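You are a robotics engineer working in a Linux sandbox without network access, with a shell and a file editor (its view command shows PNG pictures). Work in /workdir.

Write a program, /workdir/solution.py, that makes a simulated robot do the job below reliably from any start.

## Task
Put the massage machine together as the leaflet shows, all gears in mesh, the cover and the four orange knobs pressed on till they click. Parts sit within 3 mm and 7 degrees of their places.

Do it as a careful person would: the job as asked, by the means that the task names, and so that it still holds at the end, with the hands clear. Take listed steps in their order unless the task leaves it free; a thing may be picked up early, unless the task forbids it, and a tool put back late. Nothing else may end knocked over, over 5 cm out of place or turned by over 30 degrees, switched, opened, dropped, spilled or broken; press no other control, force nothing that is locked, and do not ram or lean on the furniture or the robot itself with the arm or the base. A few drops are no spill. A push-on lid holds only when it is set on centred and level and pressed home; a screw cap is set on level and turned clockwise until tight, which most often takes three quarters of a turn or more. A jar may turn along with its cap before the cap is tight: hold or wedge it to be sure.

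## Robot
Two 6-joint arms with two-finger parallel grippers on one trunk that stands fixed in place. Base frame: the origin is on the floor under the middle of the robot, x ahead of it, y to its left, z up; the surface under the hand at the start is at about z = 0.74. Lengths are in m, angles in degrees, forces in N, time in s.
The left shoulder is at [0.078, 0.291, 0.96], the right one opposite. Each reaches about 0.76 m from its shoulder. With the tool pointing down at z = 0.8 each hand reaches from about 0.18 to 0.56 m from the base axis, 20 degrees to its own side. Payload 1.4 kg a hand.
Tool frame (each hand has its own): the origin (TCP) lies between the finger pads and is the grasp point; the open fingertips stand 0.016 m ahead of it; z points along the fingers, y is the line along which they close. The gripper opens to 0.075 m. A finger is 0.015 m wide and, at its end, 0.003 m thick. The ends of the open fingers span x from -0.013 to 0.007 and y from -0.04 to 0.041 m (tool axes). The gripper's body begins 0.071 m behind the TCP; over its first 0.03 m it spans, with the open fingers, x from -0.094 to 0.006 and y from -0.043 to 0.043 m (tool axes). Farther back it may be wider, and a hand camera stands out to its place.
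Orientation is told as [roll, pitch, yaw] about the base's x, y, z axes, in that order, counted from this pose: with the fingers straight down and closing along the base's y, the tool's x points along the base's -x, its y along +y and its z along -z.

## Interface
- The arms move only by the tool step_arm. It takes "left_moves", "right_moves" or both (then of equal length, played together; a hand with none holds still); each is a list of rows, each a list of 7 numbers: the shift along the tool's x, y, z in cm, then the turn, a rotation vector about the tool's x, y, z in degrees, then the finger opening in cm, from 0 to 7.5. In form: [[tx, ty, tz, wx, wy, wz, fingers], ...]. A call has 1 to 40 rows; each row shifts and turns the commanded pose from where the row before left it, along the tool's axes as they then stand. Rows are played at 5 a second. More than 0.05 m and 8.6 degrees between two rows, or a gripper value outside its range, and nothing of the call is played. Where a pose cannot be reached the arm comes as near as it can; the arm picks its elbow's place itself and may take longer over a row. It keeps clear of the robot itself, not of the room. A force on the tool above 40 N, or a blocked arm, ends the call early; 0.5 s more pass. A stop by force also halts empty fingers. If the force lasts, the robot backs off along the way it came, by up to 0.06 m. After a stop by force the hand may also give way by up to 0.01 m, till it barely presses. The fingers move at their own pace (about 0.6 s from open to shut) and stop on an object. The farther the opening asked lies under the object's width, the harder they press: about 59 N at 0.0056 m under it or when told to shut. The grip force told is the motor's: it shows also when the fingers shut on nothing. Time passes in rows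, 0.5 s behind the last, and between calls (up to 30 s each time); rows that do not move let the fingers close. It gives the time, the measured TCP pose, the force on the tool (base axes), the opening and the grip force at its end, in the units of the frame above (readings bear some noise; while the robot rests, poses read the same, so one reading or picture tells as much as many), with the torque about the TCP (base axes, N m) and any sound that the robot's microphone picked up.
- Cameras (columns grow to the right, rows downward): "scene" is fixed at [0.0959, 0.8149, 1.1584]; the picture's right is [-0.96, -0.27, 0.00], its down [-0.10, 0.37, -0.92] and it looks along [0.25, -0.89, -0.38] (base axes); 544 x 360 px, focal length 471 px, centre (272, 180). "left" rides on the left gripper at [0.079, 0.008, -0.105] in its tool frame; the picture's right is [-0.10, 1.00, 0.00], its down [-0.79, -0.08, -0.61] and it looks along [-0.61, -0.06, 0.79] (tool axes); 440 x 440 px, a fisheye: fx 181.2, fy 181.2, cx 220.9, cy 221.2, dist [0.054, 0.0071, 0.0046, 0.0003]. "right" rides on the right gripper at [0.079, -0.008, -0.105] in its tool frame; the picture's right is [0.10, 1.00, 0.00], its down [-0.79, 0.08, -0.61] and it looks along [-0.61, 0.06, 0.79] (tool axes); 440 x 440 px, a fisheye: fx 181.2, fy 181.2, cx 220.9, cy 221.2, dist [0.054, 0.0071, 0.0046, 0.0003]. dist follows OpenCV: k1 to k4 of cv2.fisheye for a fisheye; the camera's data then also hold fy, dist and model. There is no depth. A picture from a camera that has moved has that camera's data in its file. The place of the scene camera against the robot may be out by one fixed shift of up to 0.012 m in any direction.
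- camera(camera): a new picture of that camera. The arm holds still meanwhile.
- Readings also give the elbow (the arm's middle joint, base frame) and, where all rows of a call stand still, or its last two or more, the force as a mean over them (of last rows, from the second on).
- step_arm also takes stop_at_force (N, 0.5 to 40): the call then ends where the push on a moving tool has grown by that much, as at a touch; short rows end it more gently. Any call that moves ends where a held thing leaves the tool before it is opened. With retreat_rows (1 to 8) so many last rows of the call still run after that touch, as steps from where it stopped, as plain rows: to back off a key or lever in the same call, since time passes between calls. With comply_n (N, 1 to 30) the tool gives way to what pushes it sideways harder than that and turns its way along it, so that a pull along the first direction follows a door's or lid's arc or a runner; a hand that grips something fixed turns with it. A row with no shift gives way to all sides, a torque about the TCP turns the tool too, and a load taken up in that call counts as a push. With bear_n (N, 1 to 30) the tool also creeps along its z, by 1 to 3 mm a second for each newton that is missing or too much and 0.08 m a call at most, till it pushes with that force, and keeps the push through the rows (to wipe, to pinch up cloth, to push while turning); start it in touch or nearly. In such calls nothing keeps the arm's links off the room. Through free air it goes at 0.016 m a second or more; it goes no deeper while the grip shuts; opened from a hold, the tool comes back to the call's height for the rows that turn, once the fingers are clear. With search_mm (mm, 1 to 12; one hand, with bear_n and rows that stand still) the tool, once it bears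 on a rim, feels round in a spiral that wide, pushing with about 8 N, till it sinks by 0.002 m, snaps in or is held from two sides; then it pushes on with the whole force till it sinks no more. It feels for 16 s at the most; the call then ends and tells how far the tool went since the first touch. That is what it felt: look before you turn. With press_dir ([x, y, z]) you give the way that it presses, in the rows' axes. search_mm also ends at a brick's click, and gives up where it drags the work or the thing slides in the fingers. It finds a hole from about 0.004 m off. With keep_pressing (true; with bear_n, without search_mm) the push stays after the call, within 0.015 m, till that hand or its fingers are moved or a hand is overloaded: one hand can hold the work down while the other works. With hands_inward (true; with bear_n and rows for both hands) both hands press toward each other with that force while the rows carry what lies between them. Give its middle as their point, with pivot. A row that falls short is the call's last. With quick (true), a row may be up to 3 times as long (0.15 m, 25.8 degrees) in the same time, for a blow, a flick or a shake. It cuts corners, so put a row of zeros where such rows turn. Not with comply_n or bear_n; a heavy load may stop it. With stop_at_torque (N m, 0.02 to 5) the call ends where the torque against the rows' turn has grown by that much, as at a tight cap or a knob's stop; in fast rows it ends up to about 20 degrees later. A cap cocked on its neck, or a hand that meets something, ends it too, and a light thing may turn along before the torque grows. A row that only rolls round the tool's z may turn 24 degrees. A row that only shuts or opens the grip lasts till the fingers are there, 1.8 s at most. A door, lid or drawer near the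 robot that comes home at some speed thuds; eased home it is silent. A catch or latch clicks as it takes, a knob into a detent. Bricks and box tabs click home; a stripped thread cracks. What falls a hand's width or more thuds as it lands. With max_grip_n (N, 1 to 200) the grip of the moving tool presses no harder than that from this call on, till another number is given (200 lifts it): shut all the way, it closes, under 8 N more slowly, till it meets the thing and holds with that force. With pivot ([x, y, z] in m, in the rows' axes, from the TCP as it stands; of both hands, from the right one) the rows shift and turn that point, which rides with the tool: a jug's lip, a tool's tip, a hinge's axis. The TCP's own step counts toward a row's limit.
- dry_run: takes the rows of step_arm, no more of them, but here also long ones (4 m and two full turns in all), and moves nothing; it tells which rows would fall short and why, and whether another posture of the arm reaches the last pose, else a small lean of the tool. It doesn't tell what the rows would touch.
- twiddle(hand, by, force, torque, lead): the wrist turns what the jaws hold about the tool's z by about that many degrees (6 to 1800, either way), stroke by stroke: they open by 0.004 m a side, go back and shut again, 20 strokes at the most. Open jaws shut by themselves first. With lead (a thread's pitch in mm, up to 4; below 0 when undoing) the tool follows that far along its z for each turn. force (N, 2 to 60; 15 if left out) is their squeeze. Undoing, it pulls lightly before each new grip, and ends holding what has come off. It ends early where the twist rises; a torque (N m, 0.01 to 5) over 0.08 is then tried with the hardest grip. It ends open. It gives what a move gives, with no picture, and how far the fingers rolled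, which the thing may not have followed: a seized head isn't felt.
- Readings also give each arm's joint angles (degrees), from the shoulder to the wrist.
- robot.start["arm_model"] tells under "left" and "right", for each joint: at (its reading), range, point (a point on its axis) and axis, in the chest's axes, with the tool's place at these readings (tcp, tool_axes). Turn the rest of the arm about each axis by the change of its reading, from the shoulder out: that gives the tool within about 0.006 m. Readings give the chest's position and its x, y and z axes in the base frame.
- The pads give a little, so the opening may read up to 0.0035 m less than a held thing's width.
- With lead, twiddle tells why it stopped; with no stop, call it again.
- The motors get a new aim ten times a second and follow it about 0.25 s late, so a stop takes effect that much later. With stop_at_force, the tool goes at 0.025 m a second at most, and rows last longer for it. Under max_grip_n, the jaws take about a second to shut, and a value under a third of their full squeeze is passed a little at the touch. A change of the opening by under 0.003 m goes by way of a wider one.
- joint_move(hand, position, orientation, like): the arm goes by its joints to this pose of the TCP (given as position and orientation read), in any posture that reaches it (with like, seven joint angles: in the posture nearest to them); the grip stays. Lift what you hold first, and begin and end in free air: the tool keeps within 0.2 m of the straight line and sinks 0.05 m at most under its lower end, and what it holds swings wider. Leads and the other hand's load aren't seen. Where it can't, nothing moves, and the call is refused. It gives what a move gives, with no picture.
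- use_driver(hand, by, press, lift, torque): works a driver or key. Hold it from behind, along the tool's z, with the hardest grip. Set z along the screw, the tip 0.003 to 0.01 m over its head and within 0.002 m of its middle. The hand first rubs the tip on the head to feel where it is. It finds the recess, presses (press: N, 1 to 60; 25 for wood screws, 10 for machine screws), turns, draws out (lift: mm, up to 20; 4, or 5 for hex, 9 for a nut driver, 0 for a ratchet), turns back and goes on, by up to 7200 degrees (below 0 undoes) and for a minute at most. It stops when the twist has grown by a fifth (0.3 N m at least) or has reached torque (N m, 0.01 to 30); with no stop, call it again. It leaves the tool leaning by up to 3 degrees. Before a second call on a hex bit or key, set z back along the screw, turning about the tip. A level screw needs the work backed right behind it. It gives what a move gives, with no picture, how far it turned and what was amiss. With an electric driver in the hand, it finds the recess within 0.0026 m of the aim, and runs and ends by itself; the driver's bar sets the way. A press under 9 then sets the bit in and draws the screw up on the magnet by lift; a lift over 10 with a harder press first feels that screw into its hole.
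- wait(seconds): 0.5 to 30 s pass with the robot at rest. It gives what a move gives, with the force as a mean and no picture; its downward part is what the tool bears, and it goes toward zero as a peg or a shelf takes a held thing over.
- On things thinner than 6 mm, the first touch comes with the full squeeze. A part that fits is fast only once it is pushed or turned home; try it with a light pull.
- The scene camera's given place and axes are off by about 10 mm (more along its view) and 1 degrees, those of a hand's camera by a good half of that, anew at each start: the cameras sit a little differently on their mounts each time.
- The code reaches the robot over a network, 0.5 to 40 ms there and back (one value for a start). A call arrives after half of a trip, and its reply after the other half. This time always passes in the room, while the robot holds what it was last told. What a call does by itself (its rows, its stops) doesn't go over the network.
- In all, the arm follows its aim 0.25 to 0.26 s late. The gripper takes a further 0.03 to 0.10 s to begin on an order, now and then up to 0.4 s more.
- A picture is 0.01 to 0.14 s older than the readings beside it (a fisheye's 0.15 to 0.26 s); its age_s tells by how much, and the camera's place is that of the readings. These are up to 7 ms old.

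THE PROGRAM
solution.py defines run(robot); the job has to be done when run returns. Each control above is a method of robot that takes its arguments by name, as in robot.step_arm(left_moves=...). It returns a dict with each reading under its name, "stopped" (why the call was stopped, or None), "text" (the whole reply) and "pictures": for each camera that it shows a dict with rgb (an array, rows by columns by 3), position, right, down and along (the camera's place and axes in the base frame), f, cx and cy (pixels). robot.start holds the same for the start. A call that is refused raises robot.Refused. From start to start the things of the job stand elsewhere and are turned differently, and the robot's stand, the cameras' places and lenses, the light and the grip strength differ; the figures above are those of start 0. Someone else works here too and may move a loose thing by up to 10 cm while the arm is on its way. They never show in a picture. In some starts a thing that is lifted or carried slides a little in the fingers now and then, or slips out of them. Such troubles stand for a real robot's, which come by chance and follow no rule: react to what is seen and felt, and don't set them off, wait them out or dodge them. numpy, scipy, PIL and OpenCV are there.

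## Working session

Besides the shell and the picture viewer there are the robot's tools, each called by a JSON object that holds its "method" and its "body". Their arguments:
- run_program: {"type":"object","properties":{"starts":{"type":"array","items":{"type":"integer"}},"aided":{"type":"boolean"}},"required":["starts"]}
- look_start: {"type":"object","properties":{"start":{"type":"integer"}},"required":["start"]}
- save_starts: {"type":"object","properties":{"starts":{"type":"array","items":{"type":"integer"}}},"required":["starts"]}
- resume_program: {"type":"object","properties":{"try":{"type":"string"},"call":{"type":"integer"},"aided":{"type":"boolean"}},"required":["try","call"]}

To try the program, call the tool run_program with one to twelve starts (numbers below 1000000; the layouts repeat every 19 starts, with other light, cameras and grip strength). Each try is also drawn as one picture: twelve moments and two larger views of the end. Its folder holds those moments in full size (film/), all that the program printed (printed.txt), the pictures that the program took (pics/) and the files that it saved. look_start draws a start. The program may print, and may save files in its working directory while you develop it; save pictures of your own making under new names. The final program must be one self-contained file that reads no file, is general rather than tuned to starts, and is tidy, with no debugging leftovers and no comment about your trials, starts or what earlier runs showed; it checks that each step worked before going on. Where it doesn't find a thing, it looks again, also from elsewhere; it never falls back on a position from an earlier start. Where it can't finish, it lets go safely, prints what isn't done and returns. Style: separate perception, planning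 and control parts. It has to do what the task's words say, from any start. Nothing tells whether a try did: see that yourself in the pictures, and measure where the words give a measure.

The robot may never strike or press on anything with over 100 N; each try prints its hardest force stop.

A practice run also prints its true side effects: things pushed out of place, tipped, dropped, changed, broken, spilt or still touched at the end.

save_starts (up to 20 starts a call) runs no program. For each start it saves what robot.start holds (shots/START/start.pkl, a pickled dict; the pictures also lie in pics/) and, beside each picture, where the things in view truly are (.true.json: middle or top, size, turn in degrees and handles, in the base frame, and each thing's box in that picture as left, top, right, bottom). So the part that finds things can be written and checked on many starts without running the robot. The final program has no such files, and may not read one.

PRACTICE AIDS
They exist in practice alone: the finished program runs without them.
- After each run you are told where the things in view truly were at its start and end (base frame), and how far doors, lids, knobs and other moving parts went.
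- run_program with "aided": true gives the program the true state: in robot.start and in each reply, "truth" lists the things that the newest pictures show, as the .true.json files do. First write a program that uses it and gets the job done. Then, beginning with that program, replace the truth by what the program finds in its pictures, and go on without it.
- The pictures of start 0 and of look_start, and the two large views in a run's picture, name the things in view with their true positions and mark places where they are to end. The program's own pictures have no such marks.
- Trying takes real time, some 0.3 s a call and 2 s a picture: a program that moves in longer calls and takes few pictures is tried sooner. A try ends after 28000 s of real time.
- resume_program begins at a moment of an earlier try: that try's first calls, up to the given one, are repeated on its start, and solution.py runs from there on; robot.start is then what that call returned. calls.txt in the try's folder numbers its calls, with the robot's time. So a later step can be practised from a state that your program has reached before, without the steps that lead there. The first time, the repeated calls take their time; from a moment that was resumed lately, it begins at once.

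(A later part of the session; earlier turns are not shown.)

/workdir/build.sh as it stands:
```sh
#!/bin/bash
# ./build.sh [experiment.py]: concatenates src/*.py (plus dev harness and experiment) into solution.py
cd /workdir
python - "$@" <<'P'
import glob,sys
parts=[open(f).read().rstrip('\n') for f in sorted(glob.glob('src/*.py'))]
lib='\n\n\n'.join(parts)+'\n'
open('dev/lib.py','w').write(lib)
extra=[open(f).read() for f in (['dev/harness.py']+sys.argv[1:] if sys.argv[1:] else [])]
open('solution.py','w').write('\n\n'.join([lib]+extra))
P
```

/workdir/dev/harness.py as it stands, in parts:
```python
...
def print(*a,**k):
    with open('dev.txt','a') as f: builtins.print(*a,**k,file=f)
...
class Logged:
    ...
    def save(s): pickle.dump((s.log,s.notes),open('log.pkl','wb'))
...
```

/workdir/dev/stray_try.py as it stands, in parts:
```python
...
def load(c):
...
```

{"method": "run_program", "body": {"starts": [170,171,172,173,174,175,176,177,178,179,180,181]}}

```text
start 170: the program ran to its end; ended at 548 s after 375 calls; force stops 0; side effects: none; picture: runs/042_start170/film.png
truly, at the start (base frame, m): machine housing middle [0.314, -0.068, 0.765], turned 93.0 degrees; gear motor middle [0.486, -0.006, 0.76], turned -153.0 degrees; battery pack middle [0.489, -0.242, 0.757], turned -84.0 degrees; idler gear middle [0.467, 0.267, 0.75], turned -20.0 degrees; drive gear middle [0.46, 0.139, 0.761], turned 100.0 degrees; kneading disc middle [0.271, 0.135, 0.751], turned 72.0 degrees; idler gear middle [0.477, -0.31, 0.75], turned 46.0 degrees; drive gear middle [0.458, -0.114, 0.761], turned -68.0 degrees; kneading disc middle [0.221, 0.312, 0.751], turned 76.0 degrees; massage knob middle [0.378, 0.257, 0.753], turned 94.0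 degrees; massage knob middle [0.174, -0.057, 0.753], turned 94.0 degrees; massage knob middle [0.183, -0.191, 0.753], turned -65.0 degrees; massage knob middle [0.369, 0.113, 0.753], turned 171.0 degrees; machine cover middle [0.298, -0.328, 0.752], turned -5.0 degrees; machine leaflet middle [0.652, -0.034, 0.873], turned -87.0 degrees
truly, at the end (base frame, m): machine housing middle [0.314, -0.068, 0.765], turned 93.0 degrees; kneading disc middle [0.316, -0.128, 0.809], turned 96.0 degrees; kneading disc middle [0.311, -0.008, 0.809], turned 8.0 degrees; massage knob middle [0.313, -0.1, 0.819], turned 9.0 degrees; massage knob middle [0.32, -0.156, 0.819], turned -165.0 degrees; massage knob middle [0.339, -0.004, 0.819], turned -48.0 degrees; massage knob middle [0.283, -0.012, 0.819], turned 22.0 degrees; machine cover middle [0.314, -0.068, 0.798], turned -88.0 degrees; green plug middle [0.409, -0.674, 0.748], turned 1.0 degrees; black plug middle [0.493, -0.676, 0.748], turned 1.0 degrees; yellow plug middle [0.579, -0.674, 0.748], turned 179.0 degrees

start 171: the program ran to its end; ended at 550 s after 366 calls; force stops 0; side effects: none; picture: runs/042_start171/film.png
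truly, at the start (base frame, m): machine housing middle [0.361, 0.04, 0.765], turned -90.0 degrees; gear motor middle [0.522, -0.121, 0.76], turned 42.0 degrees; battery pack middle [0.498, -0.192, 0.757], turned 132.0 degrees; idler gear middle [0.561, 0.234, 0.75], turned -72.0 degrees; drive gear middle [0.439, 0.347, 0.761], turned -103.0 degrees; kneading disc middle [0.424, 0.213, 0.751], turned -93.0 degrees; idler gear middle [0.688, -0.164, 0.75], turned -64.0 degrees; drive gear middle [0.517, 0.023, 0.761], turned -70.0 degrees; kneading disc middle [0.294, 0.309, 0.751], turned 76.0 degrees; massage knob middle [0.233, 0.223, 0.753], turned 96.0 degrees; massage knob middle [0.247, 0.153, 0.753], turned 87.0 degrees; massage knob middle [0.216, -0.078, 0.753], turned 108.0 degrees; massage knob middle [0.428, -0.14, 0.753], turned 3.0 degrees; machine cover middle [0.302, -0.236, 0.752], turned 100.0 degrees; green plug middle [0.459, -0.624, 0.748], turned 1.0 degrees; black plug middle [0.543, -0.626, 0.748], turned 1.0 degrees
truly, at the end (base frame, m): machine housing middle [0.361, 0.04, 0.765], turned -90.0 degrees; kneading disc middle [0.361, 0.1, 0.809], turned -92.0 degrees; kneading disc middle [0.361, -0.021, 0.809], turned 5.0 degrees; massage knob middle [0.362, 0.128, 0.819], turned -72.0 degrees; massage knob middle [0.332, -0.023, 0.819], turned 25.0 degrees; massage knob middle [0.389, -0.018, 0.819], turned 137.0 degrees; massage knob middle [0.36, 0.071, 0.819], turned 94.0 degrees; machine cover middle [0.361, 0.04, 0.798], turned 90.0 degrees; green plug middle [0.459, -0.624, 0.748], turned 1.0 degrees; black plug middle [0.543, -0.626, 0.748], turned 1.0 degrees

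start 172: the program ran to its end; ended at 559 s after 360 calls; force stops 0; side effects: none; picture: runs/042_start172/film.png
truly, at the start (base frame, m): machine housing middle [0.455, 0.02, 0.765], turned -90.0 degrees; gear motor middle [0.435, 0.348, 0.76], turned -136.0 degrees; battery pack middle [0.603, -0.156, 0.757], turned -115.0 degrees; idler gear middle [0.576, 0.36, 0.75], turned -84.0 degrees; drive gear middle [0.588, 0.142, 0.761], turned -94.0 degrees; kneading disc middle [0.519, 0.254, 0.751], turned -87.0 degrees; idler gear middle [0.654, -0.265, 0.75], turned -45.0 degrees; drive gear middle [0.587, -0.025, 0.761], turned -91.0 degrees; kneading disc middle [0.405, 0.221, 0.751], turned -99.0 degrees; massage knob middle [0.324, 0.098, 0.753], turned -166.0 degrees; massage knob middle [0.581, 0.073, 0.753], turned 4.0 degrees; massage knob middle [0.309, 0.042, 0.753], turned 154.0 degrees; massage knob middle [0.331, -0.05, 0.753], turned 100.0 degrees; machine cover middle [0.432, -0.221, 0.752], turned 166.0 degrees
truly, at the end (base frame, m): machine housing middle [0.455, 0.02, 0.765], turned -90.0 degrees; kneading disc middle [0.456, -0.041, 0.809], turned -170.0 degrees; kneading disc middle [0.455, 0.08, 0.809], turned -89.0 degrees; massage knob middle [0.484, -0.036, 0.819], turned -135.0 degrees; massage knob middle [0.428, -0.046, 0.819], turned 52.0 degrees; massage knob middle [0.454, 0.109, 0.819], turned -145.0 degrees; massage knob middle [0.456, 0.052, 0.819], turned 144.0 degrees; machine cover middle [0.455, 0.02, 0.798], turned 90.0 degrees; green plug middle [0.559, -0.624, 0.748], turned 1.0 degrees

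start 173: the program ran to its end; ended at 626 s after 379 calls; force stops 0; side effects: none; picture: runs/042_start173/film.png
truly, at the start (base frame, m): machine housing middle [0.464, -0.048, 0.765], turned -90.0 degrees; gear motor middle [0.588, 0.016, 0.76], turned -130.0 degrees; battery pack middle [0.586, -0.286, 0.757], turned -75.0 degrees; idler gear middle [0.473, 0.248, 0.75], turned 174.0 degrees; drive gear middle [0.604, 0.203, 0.761], turned -63.0 degrees; kneading disc middle [0.488, 0.125, 0.751], turned -90.0 degrees; idler gear middle [0.656, -0.302, 0.75], turned -56.0 degrees; drive gear middle [0.638, -0.111, 0.761], turned 67.0 degrees; kneading disc middle [0.364, 0.248, 0.751], turned 99.0 degrees; massage knob middle [0.328, 0.031, 0.753], turned -59.0 degrees; massage knob middle [0.331, -0.086, 0.753], turned -91.0 degrees; massage knob middle [0.428, -0.243, 0.753], turned -54.0 degrees; massage knob middle [0.413, 0.113, 0.753], turned -169.0 degrees; machine cover middle [0.423, -0.374, 0.752], turned 5.0 degrees
truly, at the end (base frame, m): machine housing middle [0.464, -0.048, 0.765], turned -90.0 degrees; kneading disc middle [0.464, -0.109, 0.809], turned -170.0 degrees; kneading disc middle [0.464, 0.012, 0.809], turned 92.0 degrees; massage knob middle [0.463, 0.041, 0.819], turned -148.0 degrees; massage knob middle [0.436, -0.114, 0.819], turned -72.0 degrees; massage knob middle [0.465, -0.016, 0.819], turned 37.0 degrees; massage knob middle [0.492, -0.103, 0.819], turned 134.0 degrees; machine cover middle [0.464, -0.048, 0.798], turned 90.0 degrees

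start 174: the program ran to its end; ended at 565 s after 386 calls; force stops 0; side effects: none; picture: runs/042_start174/film.png
truly, at the start (base frame, m): machine housing middle [0.312, 0.049, 0.765], turned -88.0 degrees; gear motor middle [0.435, 0.051, 0.76], turned -83.0 degrees; battery pack middle [0.544, -0.244, 0.757], turned -5.0 degrees; idler gear middle [0.474, 0.216, 0.75], turned -73.0 degrees; drive gear middle [0.463, 0.127, 0.761], turned -75.0 degrees; kneading disc middle [0.352, 0.252, 0.751], turned -90.0 degrees; idler gear middle [0.445, -0.233, 0.75], turned -77.0 degrees; drive gear middle [0.458, -0.144, 0.761], turned -114.0 degrees; kneading disc middle [0.225, 0.304, 0.751], turned -17.0 degrees; massage knob middle [0.537, 0.279, 0.753], turned -67.0 degrees; massage knob middle [0.179, 0.14, 0.753], turned 106.0 degrees; massage knob middle [0.206, 0.213, 0.753], turned 65.0 degrees; massage knob middle [0.188, -0.021, 0.753], turned 20.0 degrees; machine cover middle [0.267, -0.185, 0.752], turned 4.0 degrees; machine leaflet middle [0.642, 0.023, 0.873], turned -84.0 degrees
truly, at the end (base frame, m): machine housing middle [0.312, 0.048, 0.765], turned -87.0 degrees; kneading disc middle [0.309, 0.108, 0.809], turned -86.0 degrees; kneading disc middle [0.314, -0.012, 0.809], turned 11.0 degrees; massage knob middle [0.311, 0.08, 0.819], turned 146.0 degrees; massage knob middle [0.307, 0.137, 0.819], turned -11.0 degrees; massage knob middle [0.342, -0.006, 0.819], turned 68.0 degrees; massage knob middle [0.286, -0.017, 0.819], turned 101.0 degrees; machine cover middle [0.312, 0.048, 0.798], turned -87.0 degrees; green plug middle [0.409, -0.624, 0.748], turned 1.0 degrees; black plug middle [0.493, -0.626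, 0.748], turned 1.0 degrees; yellow plug middle [0.579, -0.624, 0.748], turned 179.0 degrees

start 175: the program ran to its end; ended at 514 s after 353 calls; force stops 0; side effects: none; picture: runs/042_start175/film.png
truly, at the start (base frame, m): machine housing middle [0.409, 0.04, 0.765], turned -89.0 degrees; gear motor middle [0.568, -0.153, 0.76], turned 102.0 degrees; battery pack middle [0.632, -0.214, 0.757], turned -175.0 degrees; idler gear middle [0.41, 0.362, 0.75], turned 154.0 degrees; drive gear middle [0.535, 0.332, 0.761], turned -59.0 degrees; kneading disc middle [0.445, 0.218, 0.751], turned -90.0 degrees; idler gear middle [0.549, -0.099, 0.75], turned -175.0 degrees; drive gear middle [0.55, 0.008, 0.761], turned 110.0 degrees; kneading disc middle [0.33, 0.215, 0.751], turned -87.0 degrees; massage knob middle [0.55, 0.146, 0.753], turned -13.0 degrees; massage knob middle [0.274, 0.11, 0.753], turned 75.0 degrees; massage knob middle [0.282, 0.036, 0.753], turned 95.0 degrees; massage knob middle [0.284, -0.049, 0.753], turned 77.0 degrees; machine cover middle [0.384, -0.227, 0.752], turned 83.0 degrees; machine leaflet middle [0.72, 0.049, 0.873], turned -93.0 degrees
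truly, at the end (base frame, m): machine housing middle [0.409, 0.04, 0.765], turned -89.0 degrees; kneading disc middle [0.41, -0.021, 0.809], turned -173.0 degrees; kneading disc middle [0.408, 0.101, 0.809], turned -88.0 degrees; massage knob middle [0.438, -0.017, 0.819], turned -56.0 degrees; massage knob middle [0.409, 0.072, 0.819], turned 77.0 degrees; massage knob middle [0.381, -0.024, 0.819], turned -115.0 degrees; massage knob middle [0.407, 0.129, 0.819], turned 138.0 degrees; machine cover middle [0.409, 0.04, 0.798], turned 91.0 degrees; green plug middle [0.509, -0.624, 0.748], turned 1.0 degrees; black plug middle [0.593, -0.626, 0.748], turned 1.0 degrees

start 176: the program ran to its end; ended at 669 s after 437 calls; force stops 0; side effects: none; picture: runs/042_start176/film.png
truly, at the start (base frame, m): machine housing middle [0.345, 0.038, 0.765], turned -89.0 degrees; gear motor middle [0.556, 0.249, 0.76], turned 15.0 degrees; battery pack middle [0.552, -0.145, 0.757], turned -63.0 degrees; idler gear middle [0.492, 0.287, 0.75], turned -76.0 degrees; drive gear middle [0.49, 0.115, 0.761], turned -37.0 degrees; kneading disc middle [0.395, 0.31, 0.751], turned 100.0 degrees; idler gear middle [0.511, -0.234, 0.75], turned -158.0 degrees; drive gear middle [0.457, -0.121, 0.761], turned 1.0 degrees; kneading disc middle [0.264, 0.22, 0.751], turned -90.0 degrees; massage knob middle [0.22, 0.142, 0.753], turned 160.0 degrees; massage knob middle [0.262, 0.302, 0.753], turned -34.0 degrees; massage knob middle [0.231, 0.079, 0.753], turned -49.0 degrees; massage knob middle [0.382, 0.214, 0.753], turned -113.0 degrees; machine cover middle [0.351, -0.288, 0.752], turned -2.0 degrees; machine leaflet middle [0.699, 0.025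, 0.873], turned -93.0 degrees
truly, at the end (base frame, m): machine housing middle [0.345, 0.038, 0.765], turned -89.0 degrees; kneading disc middle [0.345, -0.022, 0.809], turned 8.0 degrees; kneading disc middle [0.345, 0.099, 0.809], turned -87.0 degrees; massage knob middle [0.373, -0.018, 0.819], turned 130.0 degrees; massage knob middle [0.346, 0.071, 0.819], turned -154.0 degrees; massage knob middle [0.317, -0.026, 0.819], turned 163.0 degrees; massage knob middle [0.343, 0.128, 0.819], turned 161.0 degrees; machine cover middle [0.345, 0.038, 0.798], turned -89.0 degrees; green plug middle [0.459, -0.624, 0.748], turned 1.0 degrees; black plug middle [0.543, -0.626, 0.748], turned 1.0 degrees
Trying again, because a part slipped out of the left hand.

start 177: the program ran to its end; ended at 685 s after 440 calls; force stops 0; side effects: none; picture: runs/042_start177/film.png
truly, at the start (base frame, m): machine housing middle [0.461, -0.01, 0.765], turned -90.0 degrees; gear motor middle [0.584, 0.042, 0.76], turned -81.0 degrees; battery pack middle [0.647, -0.002, 0.757], turned -110.0 degrees; idler gear middle [0.548, 0.138, 0.75], turned 16.0 degrees; drive gear middle [0.631, 0.133, 0.761], turned -99.0 degrees; kneading disc middle [0.53, 0.233, 0.751], turned 8.0 degrees; idler gear middle [0.607, -0.247, 0.75], turned -40.0 degrees; drive gear middle [0.6, -0.08, 0.761], turned -90.0 degrees; kneading disc middle [0.378, 0.179, 0.751], turned -93.0 degrees; massage knob middle [0.393, 0.257, 0.753], turned -176.0 degrees; massage knob middle [0.345, 0.018, 0.753], turned -24.0 degrees; massage knob middle [0.637, -0.186, 0.753], turned -41.0 degrees; massage knob middle [0.324, -0.108, 0.753], turned -160.0 degrees; machine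 cover middle [0.434, -0.29, 0.752], turned -20.0 degrees
truly, at the end (base frame, m): machine housing middle [0.461, -0.01, 0.765], turned -90.0 degrees; kneading disc middle [0.462, -0.07, 0.809], turned 12.0 degrees; kneading disc middle [0.462, 0.051, 0.809], turned -89.0 degrees; massage knob middle [0.462, 0.022, 0.819], turned 109.0 degrees; massage knob middle [0.434, -0.076, 0.819], turned -169.0 degrees; massage knob middle [0.49, -0.064, 0.819], turned -7.0 degrees; massage knob middle [0.461, 0.079, 0.819], turned 65.0 degrees; machine cover middle [0.461, -0.01, 0.798], turned -90.0 degrees; green plug middle [0.559, -0.674, 0.748], turned 1.0 degrees
Trying again, because the right hand cannot reach there.

start 178: the program ran to its end; ended at 682 s after 423 calls; force stops 0; side effects: none; picture: runs/042_start178/film.png
truly, at the start (base frame, m): machine housing middle [0.453, -0.203, 0.765], turned -88.0 degrees; gear motor middle [0.631, 0.106, 0.76], turned 128.0 degrees; battery pack middle [0.611, -0.067, 0.757], turned 3.0 degrees; idler gear middle [0.492, 0.171, 0.75], turned -112.0 degrees; drive gear middle [0.614, 0.015, 0.761], turned 0.0 degrees; kneading disc middle [0.488, 0.025, 0.751], turned -90.0 degrees; idler gear middle [0.595, -0.143, 0.75], turned 126.0 degrees; drive gear middle [0.719, -0.43, 0.761], turned -105.0 degrees; kneading disc middle [0.372, 0.089, 0.751], turned -68.0 degrees; massage knob middle [0.313, -0.175, 0.753], turned 87.0 degrees; massage knob middle [0.398, -0.015, 0.753], turned 37.0 degrees; massage knob middle [0.33, -0.002, 0.753], turned 56.0 degrees; massage knob middle [0.32, -0.119, 0.753], turned -129.0 degrees; machine cover middle [0.474, -0.443, 0.752], turned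 171.0 degrees
truly, at the end (base frame, m): machine housing middle [0.453, -0.203, 0.765], turned -88.0 degrees; gear motor middle [0.48, -0.187, 0.767], turned 75.0 degrees; battery pack middle [0.41, -0.205, 0.764], turned -88.0 degrees; idler gear middle [0.453, -0.218, 0.777], turned -178.0 degrees; kneading disc middle [0.455, -0.264, 0.809], turned -169.0 degrees; idler gear middle [0.452, -0.188, 0.777], turned 136.0 degrees; drive gear middle [0.451, -0.143, 0.788], turned 91.0 degrees; kneading disc middle [0.451, -0.142, 0.809], turned 91.0 degrees; massage knob middle [0.427, -0.269, 0.819], turned 14.0 degrees; massage knob middle [0.45, -0.114, 0.819], turned 99.0 degrees; massage knob middle [0.451, -0.171, 0.819], turned 149.0 degrees; massage knob middle [0.483, -0.258, 0.819], turned 129.0 degrees; machine cover middle [0.453, -0.203, 0.798], turned 92.0 degrees

start 179: the program ran to its end; ended at 496 s after 351 calls; force stops 0; side effects: none; picture: runs/042_start179/film.png
truly, at the start (base frame, m): machine housing middle [0.311, -0.06, 0.765], turned -90.0 degrees; gear motor middle [0.472, -0.017, 0.76], turned -95.0 degrees; battery pack middle [0.503, -0.251, 0.757], turned 111.0 degrees; idler gear middle [0.443, 0.209, 0.75], turned -81.0 degrees; drive gear middle [0.458, 0.115, 0.761], turned -32.0 degrees; kneading disc middle [0.338, 0.125, 0.751], turned -90.0 degrees; idler gear middle [0.506, -0.322, 0.75], turned 123.0 degrees; drive gear middle [0.466, -0.174, 0.761], turned -91.0 degrees; kneading disc middle [0.227, 0.135, 0.751], turned -102.0 degrees; massage knob middle [0.238, 0.24, 0.753], turned -2.0 degrees; massage knob middle [0.19, -0.021, 0.753], turned 100.0 degrees; massage knob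 middle [0.281, -0.206, 0.753], turned -147.0 degrees; massage knob middle [0.21, -0.328, 0.753], turned 80.0 degrees; machine cover middle [0.348, -0.371, 0.752], turned 73.0 degrees; machine leaflet middle [0.639, 0.045, 0.873], turned -95.0 degrees
truly, at the end (base frame, m): machine housing middle [0.341, -0.057, 0.765], turned -92.0 degrees; kneading disc middle [0.343, 0.003, 0.809], turned -93.0 degrees; kneading disc middle [0.339, -0.117, 0.809], turned -174.0 degrees; massage knob middle [0.345, 0.032, 0.819], turned -156.0 degrees; massage knob middle [0.311, -0.12, 0.819], turned 112.0 degrees; massage knob middle [0.342, -0.025, 0.819], turned 14.0 degrees; massage knob middle [0.367, -0.114, 0.819], turned 63.0 degrees; machine cover middle [0.341, -0.057, 0.798], turned 87.0 degrees; green plug middle [0.409, -0.724, 0.748], turned 1.0 degrees; black plug middle [0.493, -0.726, 0.748], turned 1.0 degrees
Trying again, because the hand is held up over the knob.
Trying again, because the hand is held up over the knob.

start 180: the program ran to its end; ended at 869 s after 467 calls; force stops 0; side effects: none; picture: runs/042_start180/film.png
truly, at the start (base frame, m): machine housing middle [0.508, -0.111, 0.765], turned -88.0 degrees; gear motor middle [0.363, 0.058, 0.76], turned 20.0 degrees; battery pack middle [0.694, -0.258, 0.757], turned 179.0 degrees; idler gear middle [0.446, 0.069, 0.75], turned 137.0 degrees; drive gear middle [0.653, 0.149, 0.761], turned -177.0 degrees; kneading disc middle [0.657, 0.01, 0.751], turned -82.0 degrees; idler gear middle [0.708, -0.386, 0.75], turned 59.0 degrees; drive gear middle [0.662, -0.116, 0.761], turned -20.0 degrees; kneading disc middle [0.418, 0.21, 0.751], turned 115.0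 degrees; massage knob middle [0.368, -0.076, 0.753], turned 85.0 degrees; massage knob middle [0.573, 0.176, 0.753], turned -153.0 degrees; massage knob middle [0.377, -0.14, 0.753], turned 106.0 degrees; massage knob middle [0.381, -0.205, 0.753], turned 81.0 degrees; machine cover middle [0.511, -0.377, 0.752], turned -14.0 degrees
truly, at the end (base frame, m): machine housing middle [0.508, -0.111, 0.765], turned -88.0 degrees; kneading disc middle [0.511, -0.17, 0.809], turned -170.0 degrees; kneading disc middle [0.506, -0.05, 0.809], turned 89.0 degrees; massage knob middle [0.505, -0.079, 0.819], turned -80.0 degrees; massage knob middle [0.483, -0.175, 0.819], turned -151.0 degrees; massage knob middle [0.539, -0.166, 0.819], turned 106.0 degrees; massage knob middle [0.506, -0.022, 0.819], turned 156.0 degrees; machine cover middle [0.508, -0.111, 0.798], turned -88.0 degrees

start 181: the program ran to its end; ended at 645 s after 423 calls; force stops 0; side effects: none; picture: runs/042_start181/film.png
truly, at the start (base frame, m): machine housing middle [0.411, -0.01, 0.765], turned -90.0 degrees; gear motor middle [0.553, 0.002, 0.76], turned -104.0 degrees; battery pack middle [0.541, -0.241, 0.757], turned -22.0 degrees; idler gear middle [0.434, 0.274, 0.75], turned 170.0 degrees; drive gear middle [0.591, 0.273, 0.761], turned 75.0 degrees; kneading disc middle [0.431, 0.179, 0.751], turned -94.0 degrees; idler gear middle [0.49, -0.171, 0.75], turned 59.0 degrees; drive gear middle [0.596, -0.086, 0.761], turned -72.0 degrees; kneading disc middle [0.312, 0.213, 0.751], turned -172.0 degrees; massage knob middle [0.593, 0.197, 0.753], turned 128.0 degrees; massage knob middle [0.296, 0.06, 0.753], turned 34.0 degrees; massage knob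 middle [0.292, -0.043, 0.753], turned 85.0 degrees; massage knob middle [0.281, -0.118, 0.753], turned 74.0 degrees; machine cover middle [0.347, -0.296, 0.752], turned 174.0 degrees
truly, at the end (base frame, m): machine housing middle [0.411, -0.01, 0.765], turned -90.0 degrees; kneading disc middle [0.411, 0.051, 0.809], turned -91.0 degrees; kneading disc middle [0.412, -0.071, 0.809], turned -171.0 degrees; massage knob middle [0.384, -0.075, 0.819], turned 128.0 degrees; massage knob middle [0.44, -0.066, 0.819], turned -116.0 degrees; massage knob middle [0.411, 0.022, 0.819], turned 143.0 degrees; massage knob middle [0.411, 0.079, 0.819], turned 133.0 degrees; machine cover middle [0.411, -0.01, 0.798], turned 90.0 degrees; green plug middle [0.509, -0.674, 0.748], turned 1.0 degrees
Trying again, because a part slipped out of the right hand.
```

```bash
cd /workdir; cp solution.py solution_v9_clean.py; cat runs/042_start179/printed.txt; sed -n 1,5p runs/042_start179/calls.txt | cut -c1-300; tail -120 runs/042_start179/calls.txt | cut -c1-60 | awk '{printf "%s | ", $0} END{print ""}' | cut -c1-3000; ls runs/042_start179/pics | tail -5
```

```text
Trying again, because the hand is held up over the knob.
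Trying again, because the hand is held up over the knob.
1 0.3 s camera
2 0.9 s camera
3 4.0 s step_arm
4 6.9 s step_arm
5 6.9 s camera
232 325.2 s step_arm | 233 326.3 s step_arm | 234 326.3 s camera | 235 327.9 s step_arm | 236 334.0 s step_arm | 237 334.0 s camera | 238 335.4 s step_arm | 239 335.4 s camera | 240 337.7 s step_arm | 241 338.4 s joint_move | 242 338.4 s camera | 243 339.7 s step_arm | 244 341.4 s step_arm | 245 342.5 s step_arm | 246 343.8 s step_arm | 247 346.7 s step_arm | 248 347.4 s joint_move | 249 348.9 s step_arm | 250 355.0 s step_arm | 251 355.1 s dry_run | 252 358.0 s step_arm | 253 358.0 s camera | 254 359.6 s step_arm | 255 359.6 s camera | 256 361.0 s step_arm | 257 362.3 s step_arm | 258 362.3 s camera | 259 363.9 s step_arm | 260 369.4 s step_arm | 261 369.4 s camera | 262 371.1 s step_arm | 263 371.1 s camera | 264 372.3 s step_arm | 265 374.5 s step_arm | 266 375.2 s joint_move | 267 375.2 s camera | 268 376.4 s step_arm | 269 378.1 s step_arm | 270 379.4 s step_arm | 271 380.7 s step_arm | 272 383.6 s step_arm | 273 384.4 s joint_move | 274 385.9 s step_arm | 275 390.9 s step_arm | 276 390.9 s dry_run | 277 393.4 s step_arm | 278 393.5 s camera | 279 394.9 s step_arm | 280 396.6 s step_arm | 281 396.6 s camera | 282 397.9 s step_arm | 283 399.5 s step_arm | 284 399.5 s camera | 285 401.1 s step_arm | 286 405.1 s step_arm | 287 405.1 s camera | 288 406.3 s step_arm | 289 407.6 s step_arm | 290 407.6 s camera | 291 408.9 s step_arm | 292 410.0 s step_arm | 293 412.1 s step_arm | 294 412.8 s joint_move | 295 413.9 s step_arm | 296 415.6 s step_arm | 297 416.0 s dry_run | 298 418.6 s step_arm | 299 418.6 s camera | 300 420.4 s step_arm | 301 422.2 s step_arm | 302 422.2 s camera | 303 423.5 s step_arm | 304 424.4 s step_arm | 305 425.4 s step_arm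 | 306 426.3 s step_arm | 307 428.2 s step_arm | 308 433.1 s step_arm | 309 433.1 s dry_run | 310 437.7 s step_arm | 311 437.7 s camera | 312 439.5 s step_arm | 313 441.2 s step_arm | 314 441.2 s camera | 315 442.4 s step_arm | 316 443.3 s step_arm | 317 444.2 s step_arm | 318 445.1 s step_arm | 319 447.0 s step_arm | 320 451.9 s step_arm | 321 452.0 s dry_run | 322 456.6 s step_arm | 323 456.6 s camera | 324 458.6 s step_arm | 325 460.1 s step_arm | 326 460.1 s camera | 327 461.3 s step_arm | 328 462.4 s step_arm | 329 462.4 s camera | 330 464.2 s step_arm | 331 467.5 s step_arm | 332 467.5 s camera | 333 468.9 s step_arm | 334 468.9 s camera | 335 471.2 s step_arm | 336 471.9 s joint_move | 337 471.9 s camera | 338 473.1 s step_arm | 339 474.6 s step_arm | 340 475.9 s step_arm | 341 477.3 s step_arm | 342 480.2 s step_arm | 343 480.9 s joint_move | 344 482.4 s step_arm | 345 483.5 s dry_run | 346 487.3 s step_arm | 347 487.3 s camera | 348 488.3 s dry_run | 349 491.8 s step_arm | 350 491.8 s camera | 351 495.5 s step_arm | 
377_right.png
387_right.json
387_right.png
391_right.json
391_right.png
```

View /workdir/runs/042_start179/film.png

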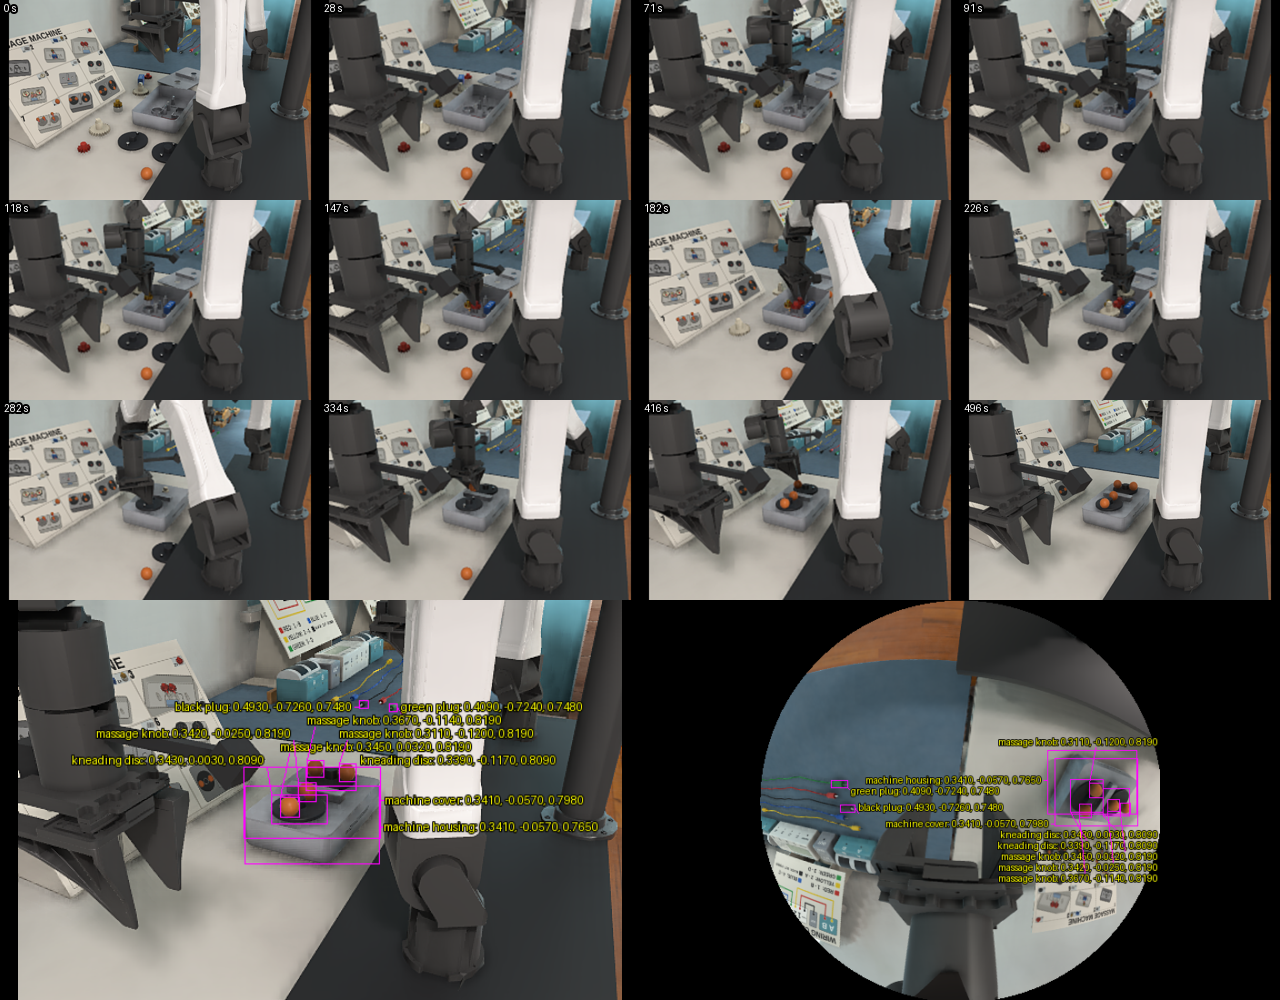

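```bash
cd /workdir/runs/042_start179/pics; python - <<'E'
import json,glob,numpy as np
from PIL import Image
F=sorted(glob.glob('*.json'))[-16:]
for f in F:
    d=json.load(open(f));print(f,d.get('time_s',d.get('time')),np.round(np.array(d['position'])*1e3),np.round(d['along'],2))
E
```

```text
318_right.json None [ 146. -358.  889.] [ 0.45  0.25 -0.86]
321_right.json None [ 146. -358.  873.] [ 0.45  0.24 -0.86]
324_right.json None [ 300. -126.  977.] [ 0.5   0.12 -0.86]
327_right.json None [ 301. -124.  954.] [ 0.49  0.13 -0.86]
337_right.json None [170. -16. 927.] [ 0.5   0.02 -0.87]
340_right.json None [123. -13. 896.] [ 0.49  0.02 -0.87]
349_left.json None [184.  -8. 930.] [ 0.47  0.01 -0.88]
353_left.json None [137. -10. 896.] [ 0.46  0.03 -0.89]
362_right.json None [172. -15. 921.] [ 0.55  0.01 -0.83]
365_right.json None [111. -14. 893.] [ 0.54  0.01 -0.84]
368_right.json None [110. -13. 879.] [ 0.55  0.02 -0.84]
372_right.json None [ 232. -132.  975.] [ 0.55  0.14 -0.82]
374_right.json None [ 232. -131.  954.] [ 0.56  0.13 -0.82]
377_right.json None [ 230. -132.  938.] [ 0.55  0.12 -0.83]
387_right.json None [328. -50. 977.] [ 0.05  0.65 -0.76]
391_right.json None [ 226. -120.  976.] [ 0.61  0.05 -0.79]
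```

```bash
cd /workdir/runs/042_start179/pics; python - <<'E'
import numpy as np
from PIL import Image
I=[np.array(Image.open(f+'.png').convert('RGB')) for f in ('337_right','340_right','353_left','362_right','365_right','368_right')]
Image.fromarray(np.vstack([np.hstack(I[:3]),np.hstack(I[3:])])).save('/workdir/tmp/a.png')
E
cat 340_right.json
```

```text
{"position": [0.123, -0.0134, 0.896], "right": [0.029, 0.9988, 0.0398], "down": [0.8714, -0.0448, 0.4884], "along": [0.4896, 0.0205, -0.8717], "f": 181.2, "cx": 220.9, "cy": 221.2, "fy": 181.2, "dist": [0.054, 0.0071, 0.0046, 0.0003], "model": "fisheye", "age_s": 0.174}
```

View /workdir/tmp/a.png

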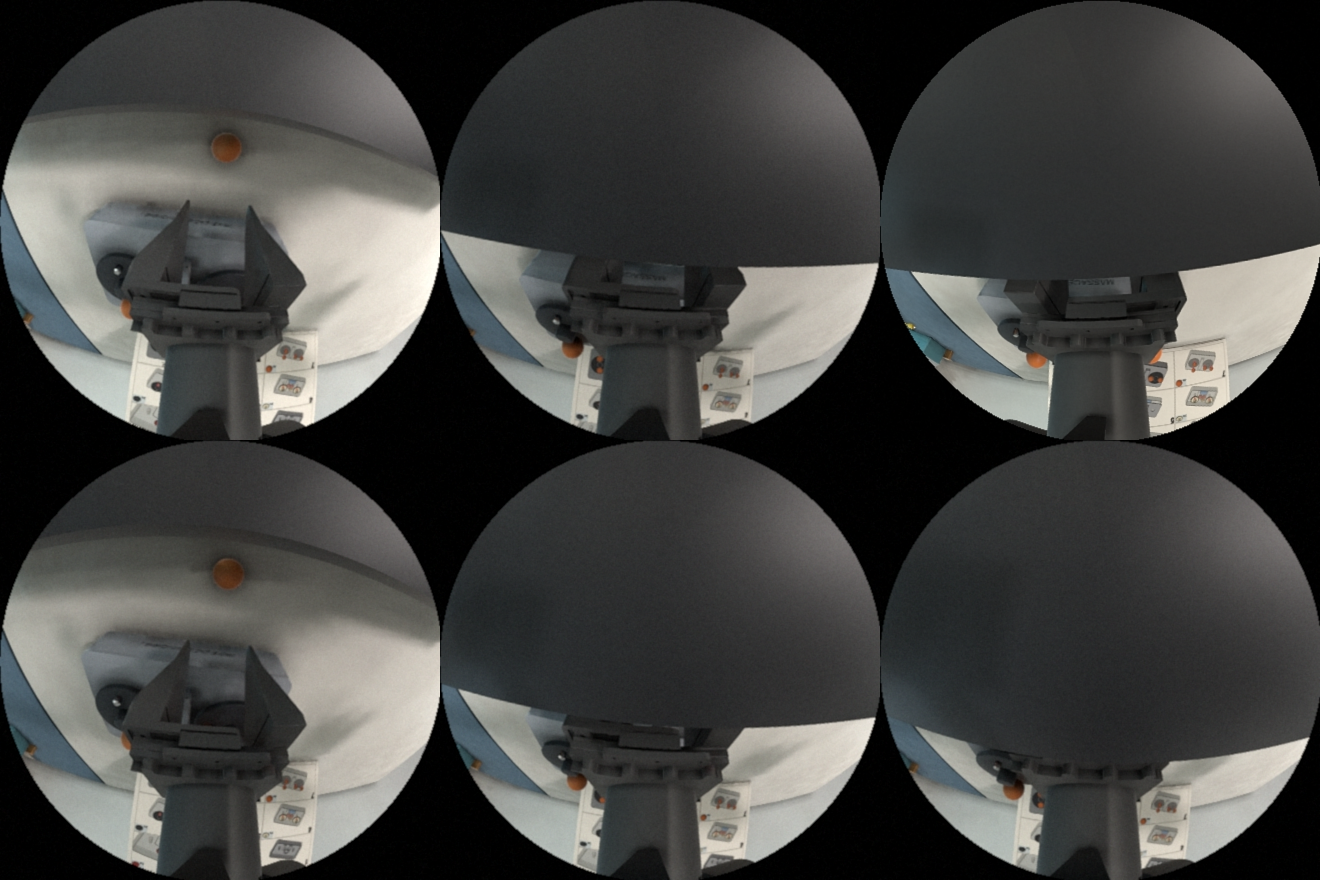

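```bash
cd /workdir; ./build.sh dev/none.py
```

```text
(no output)
```

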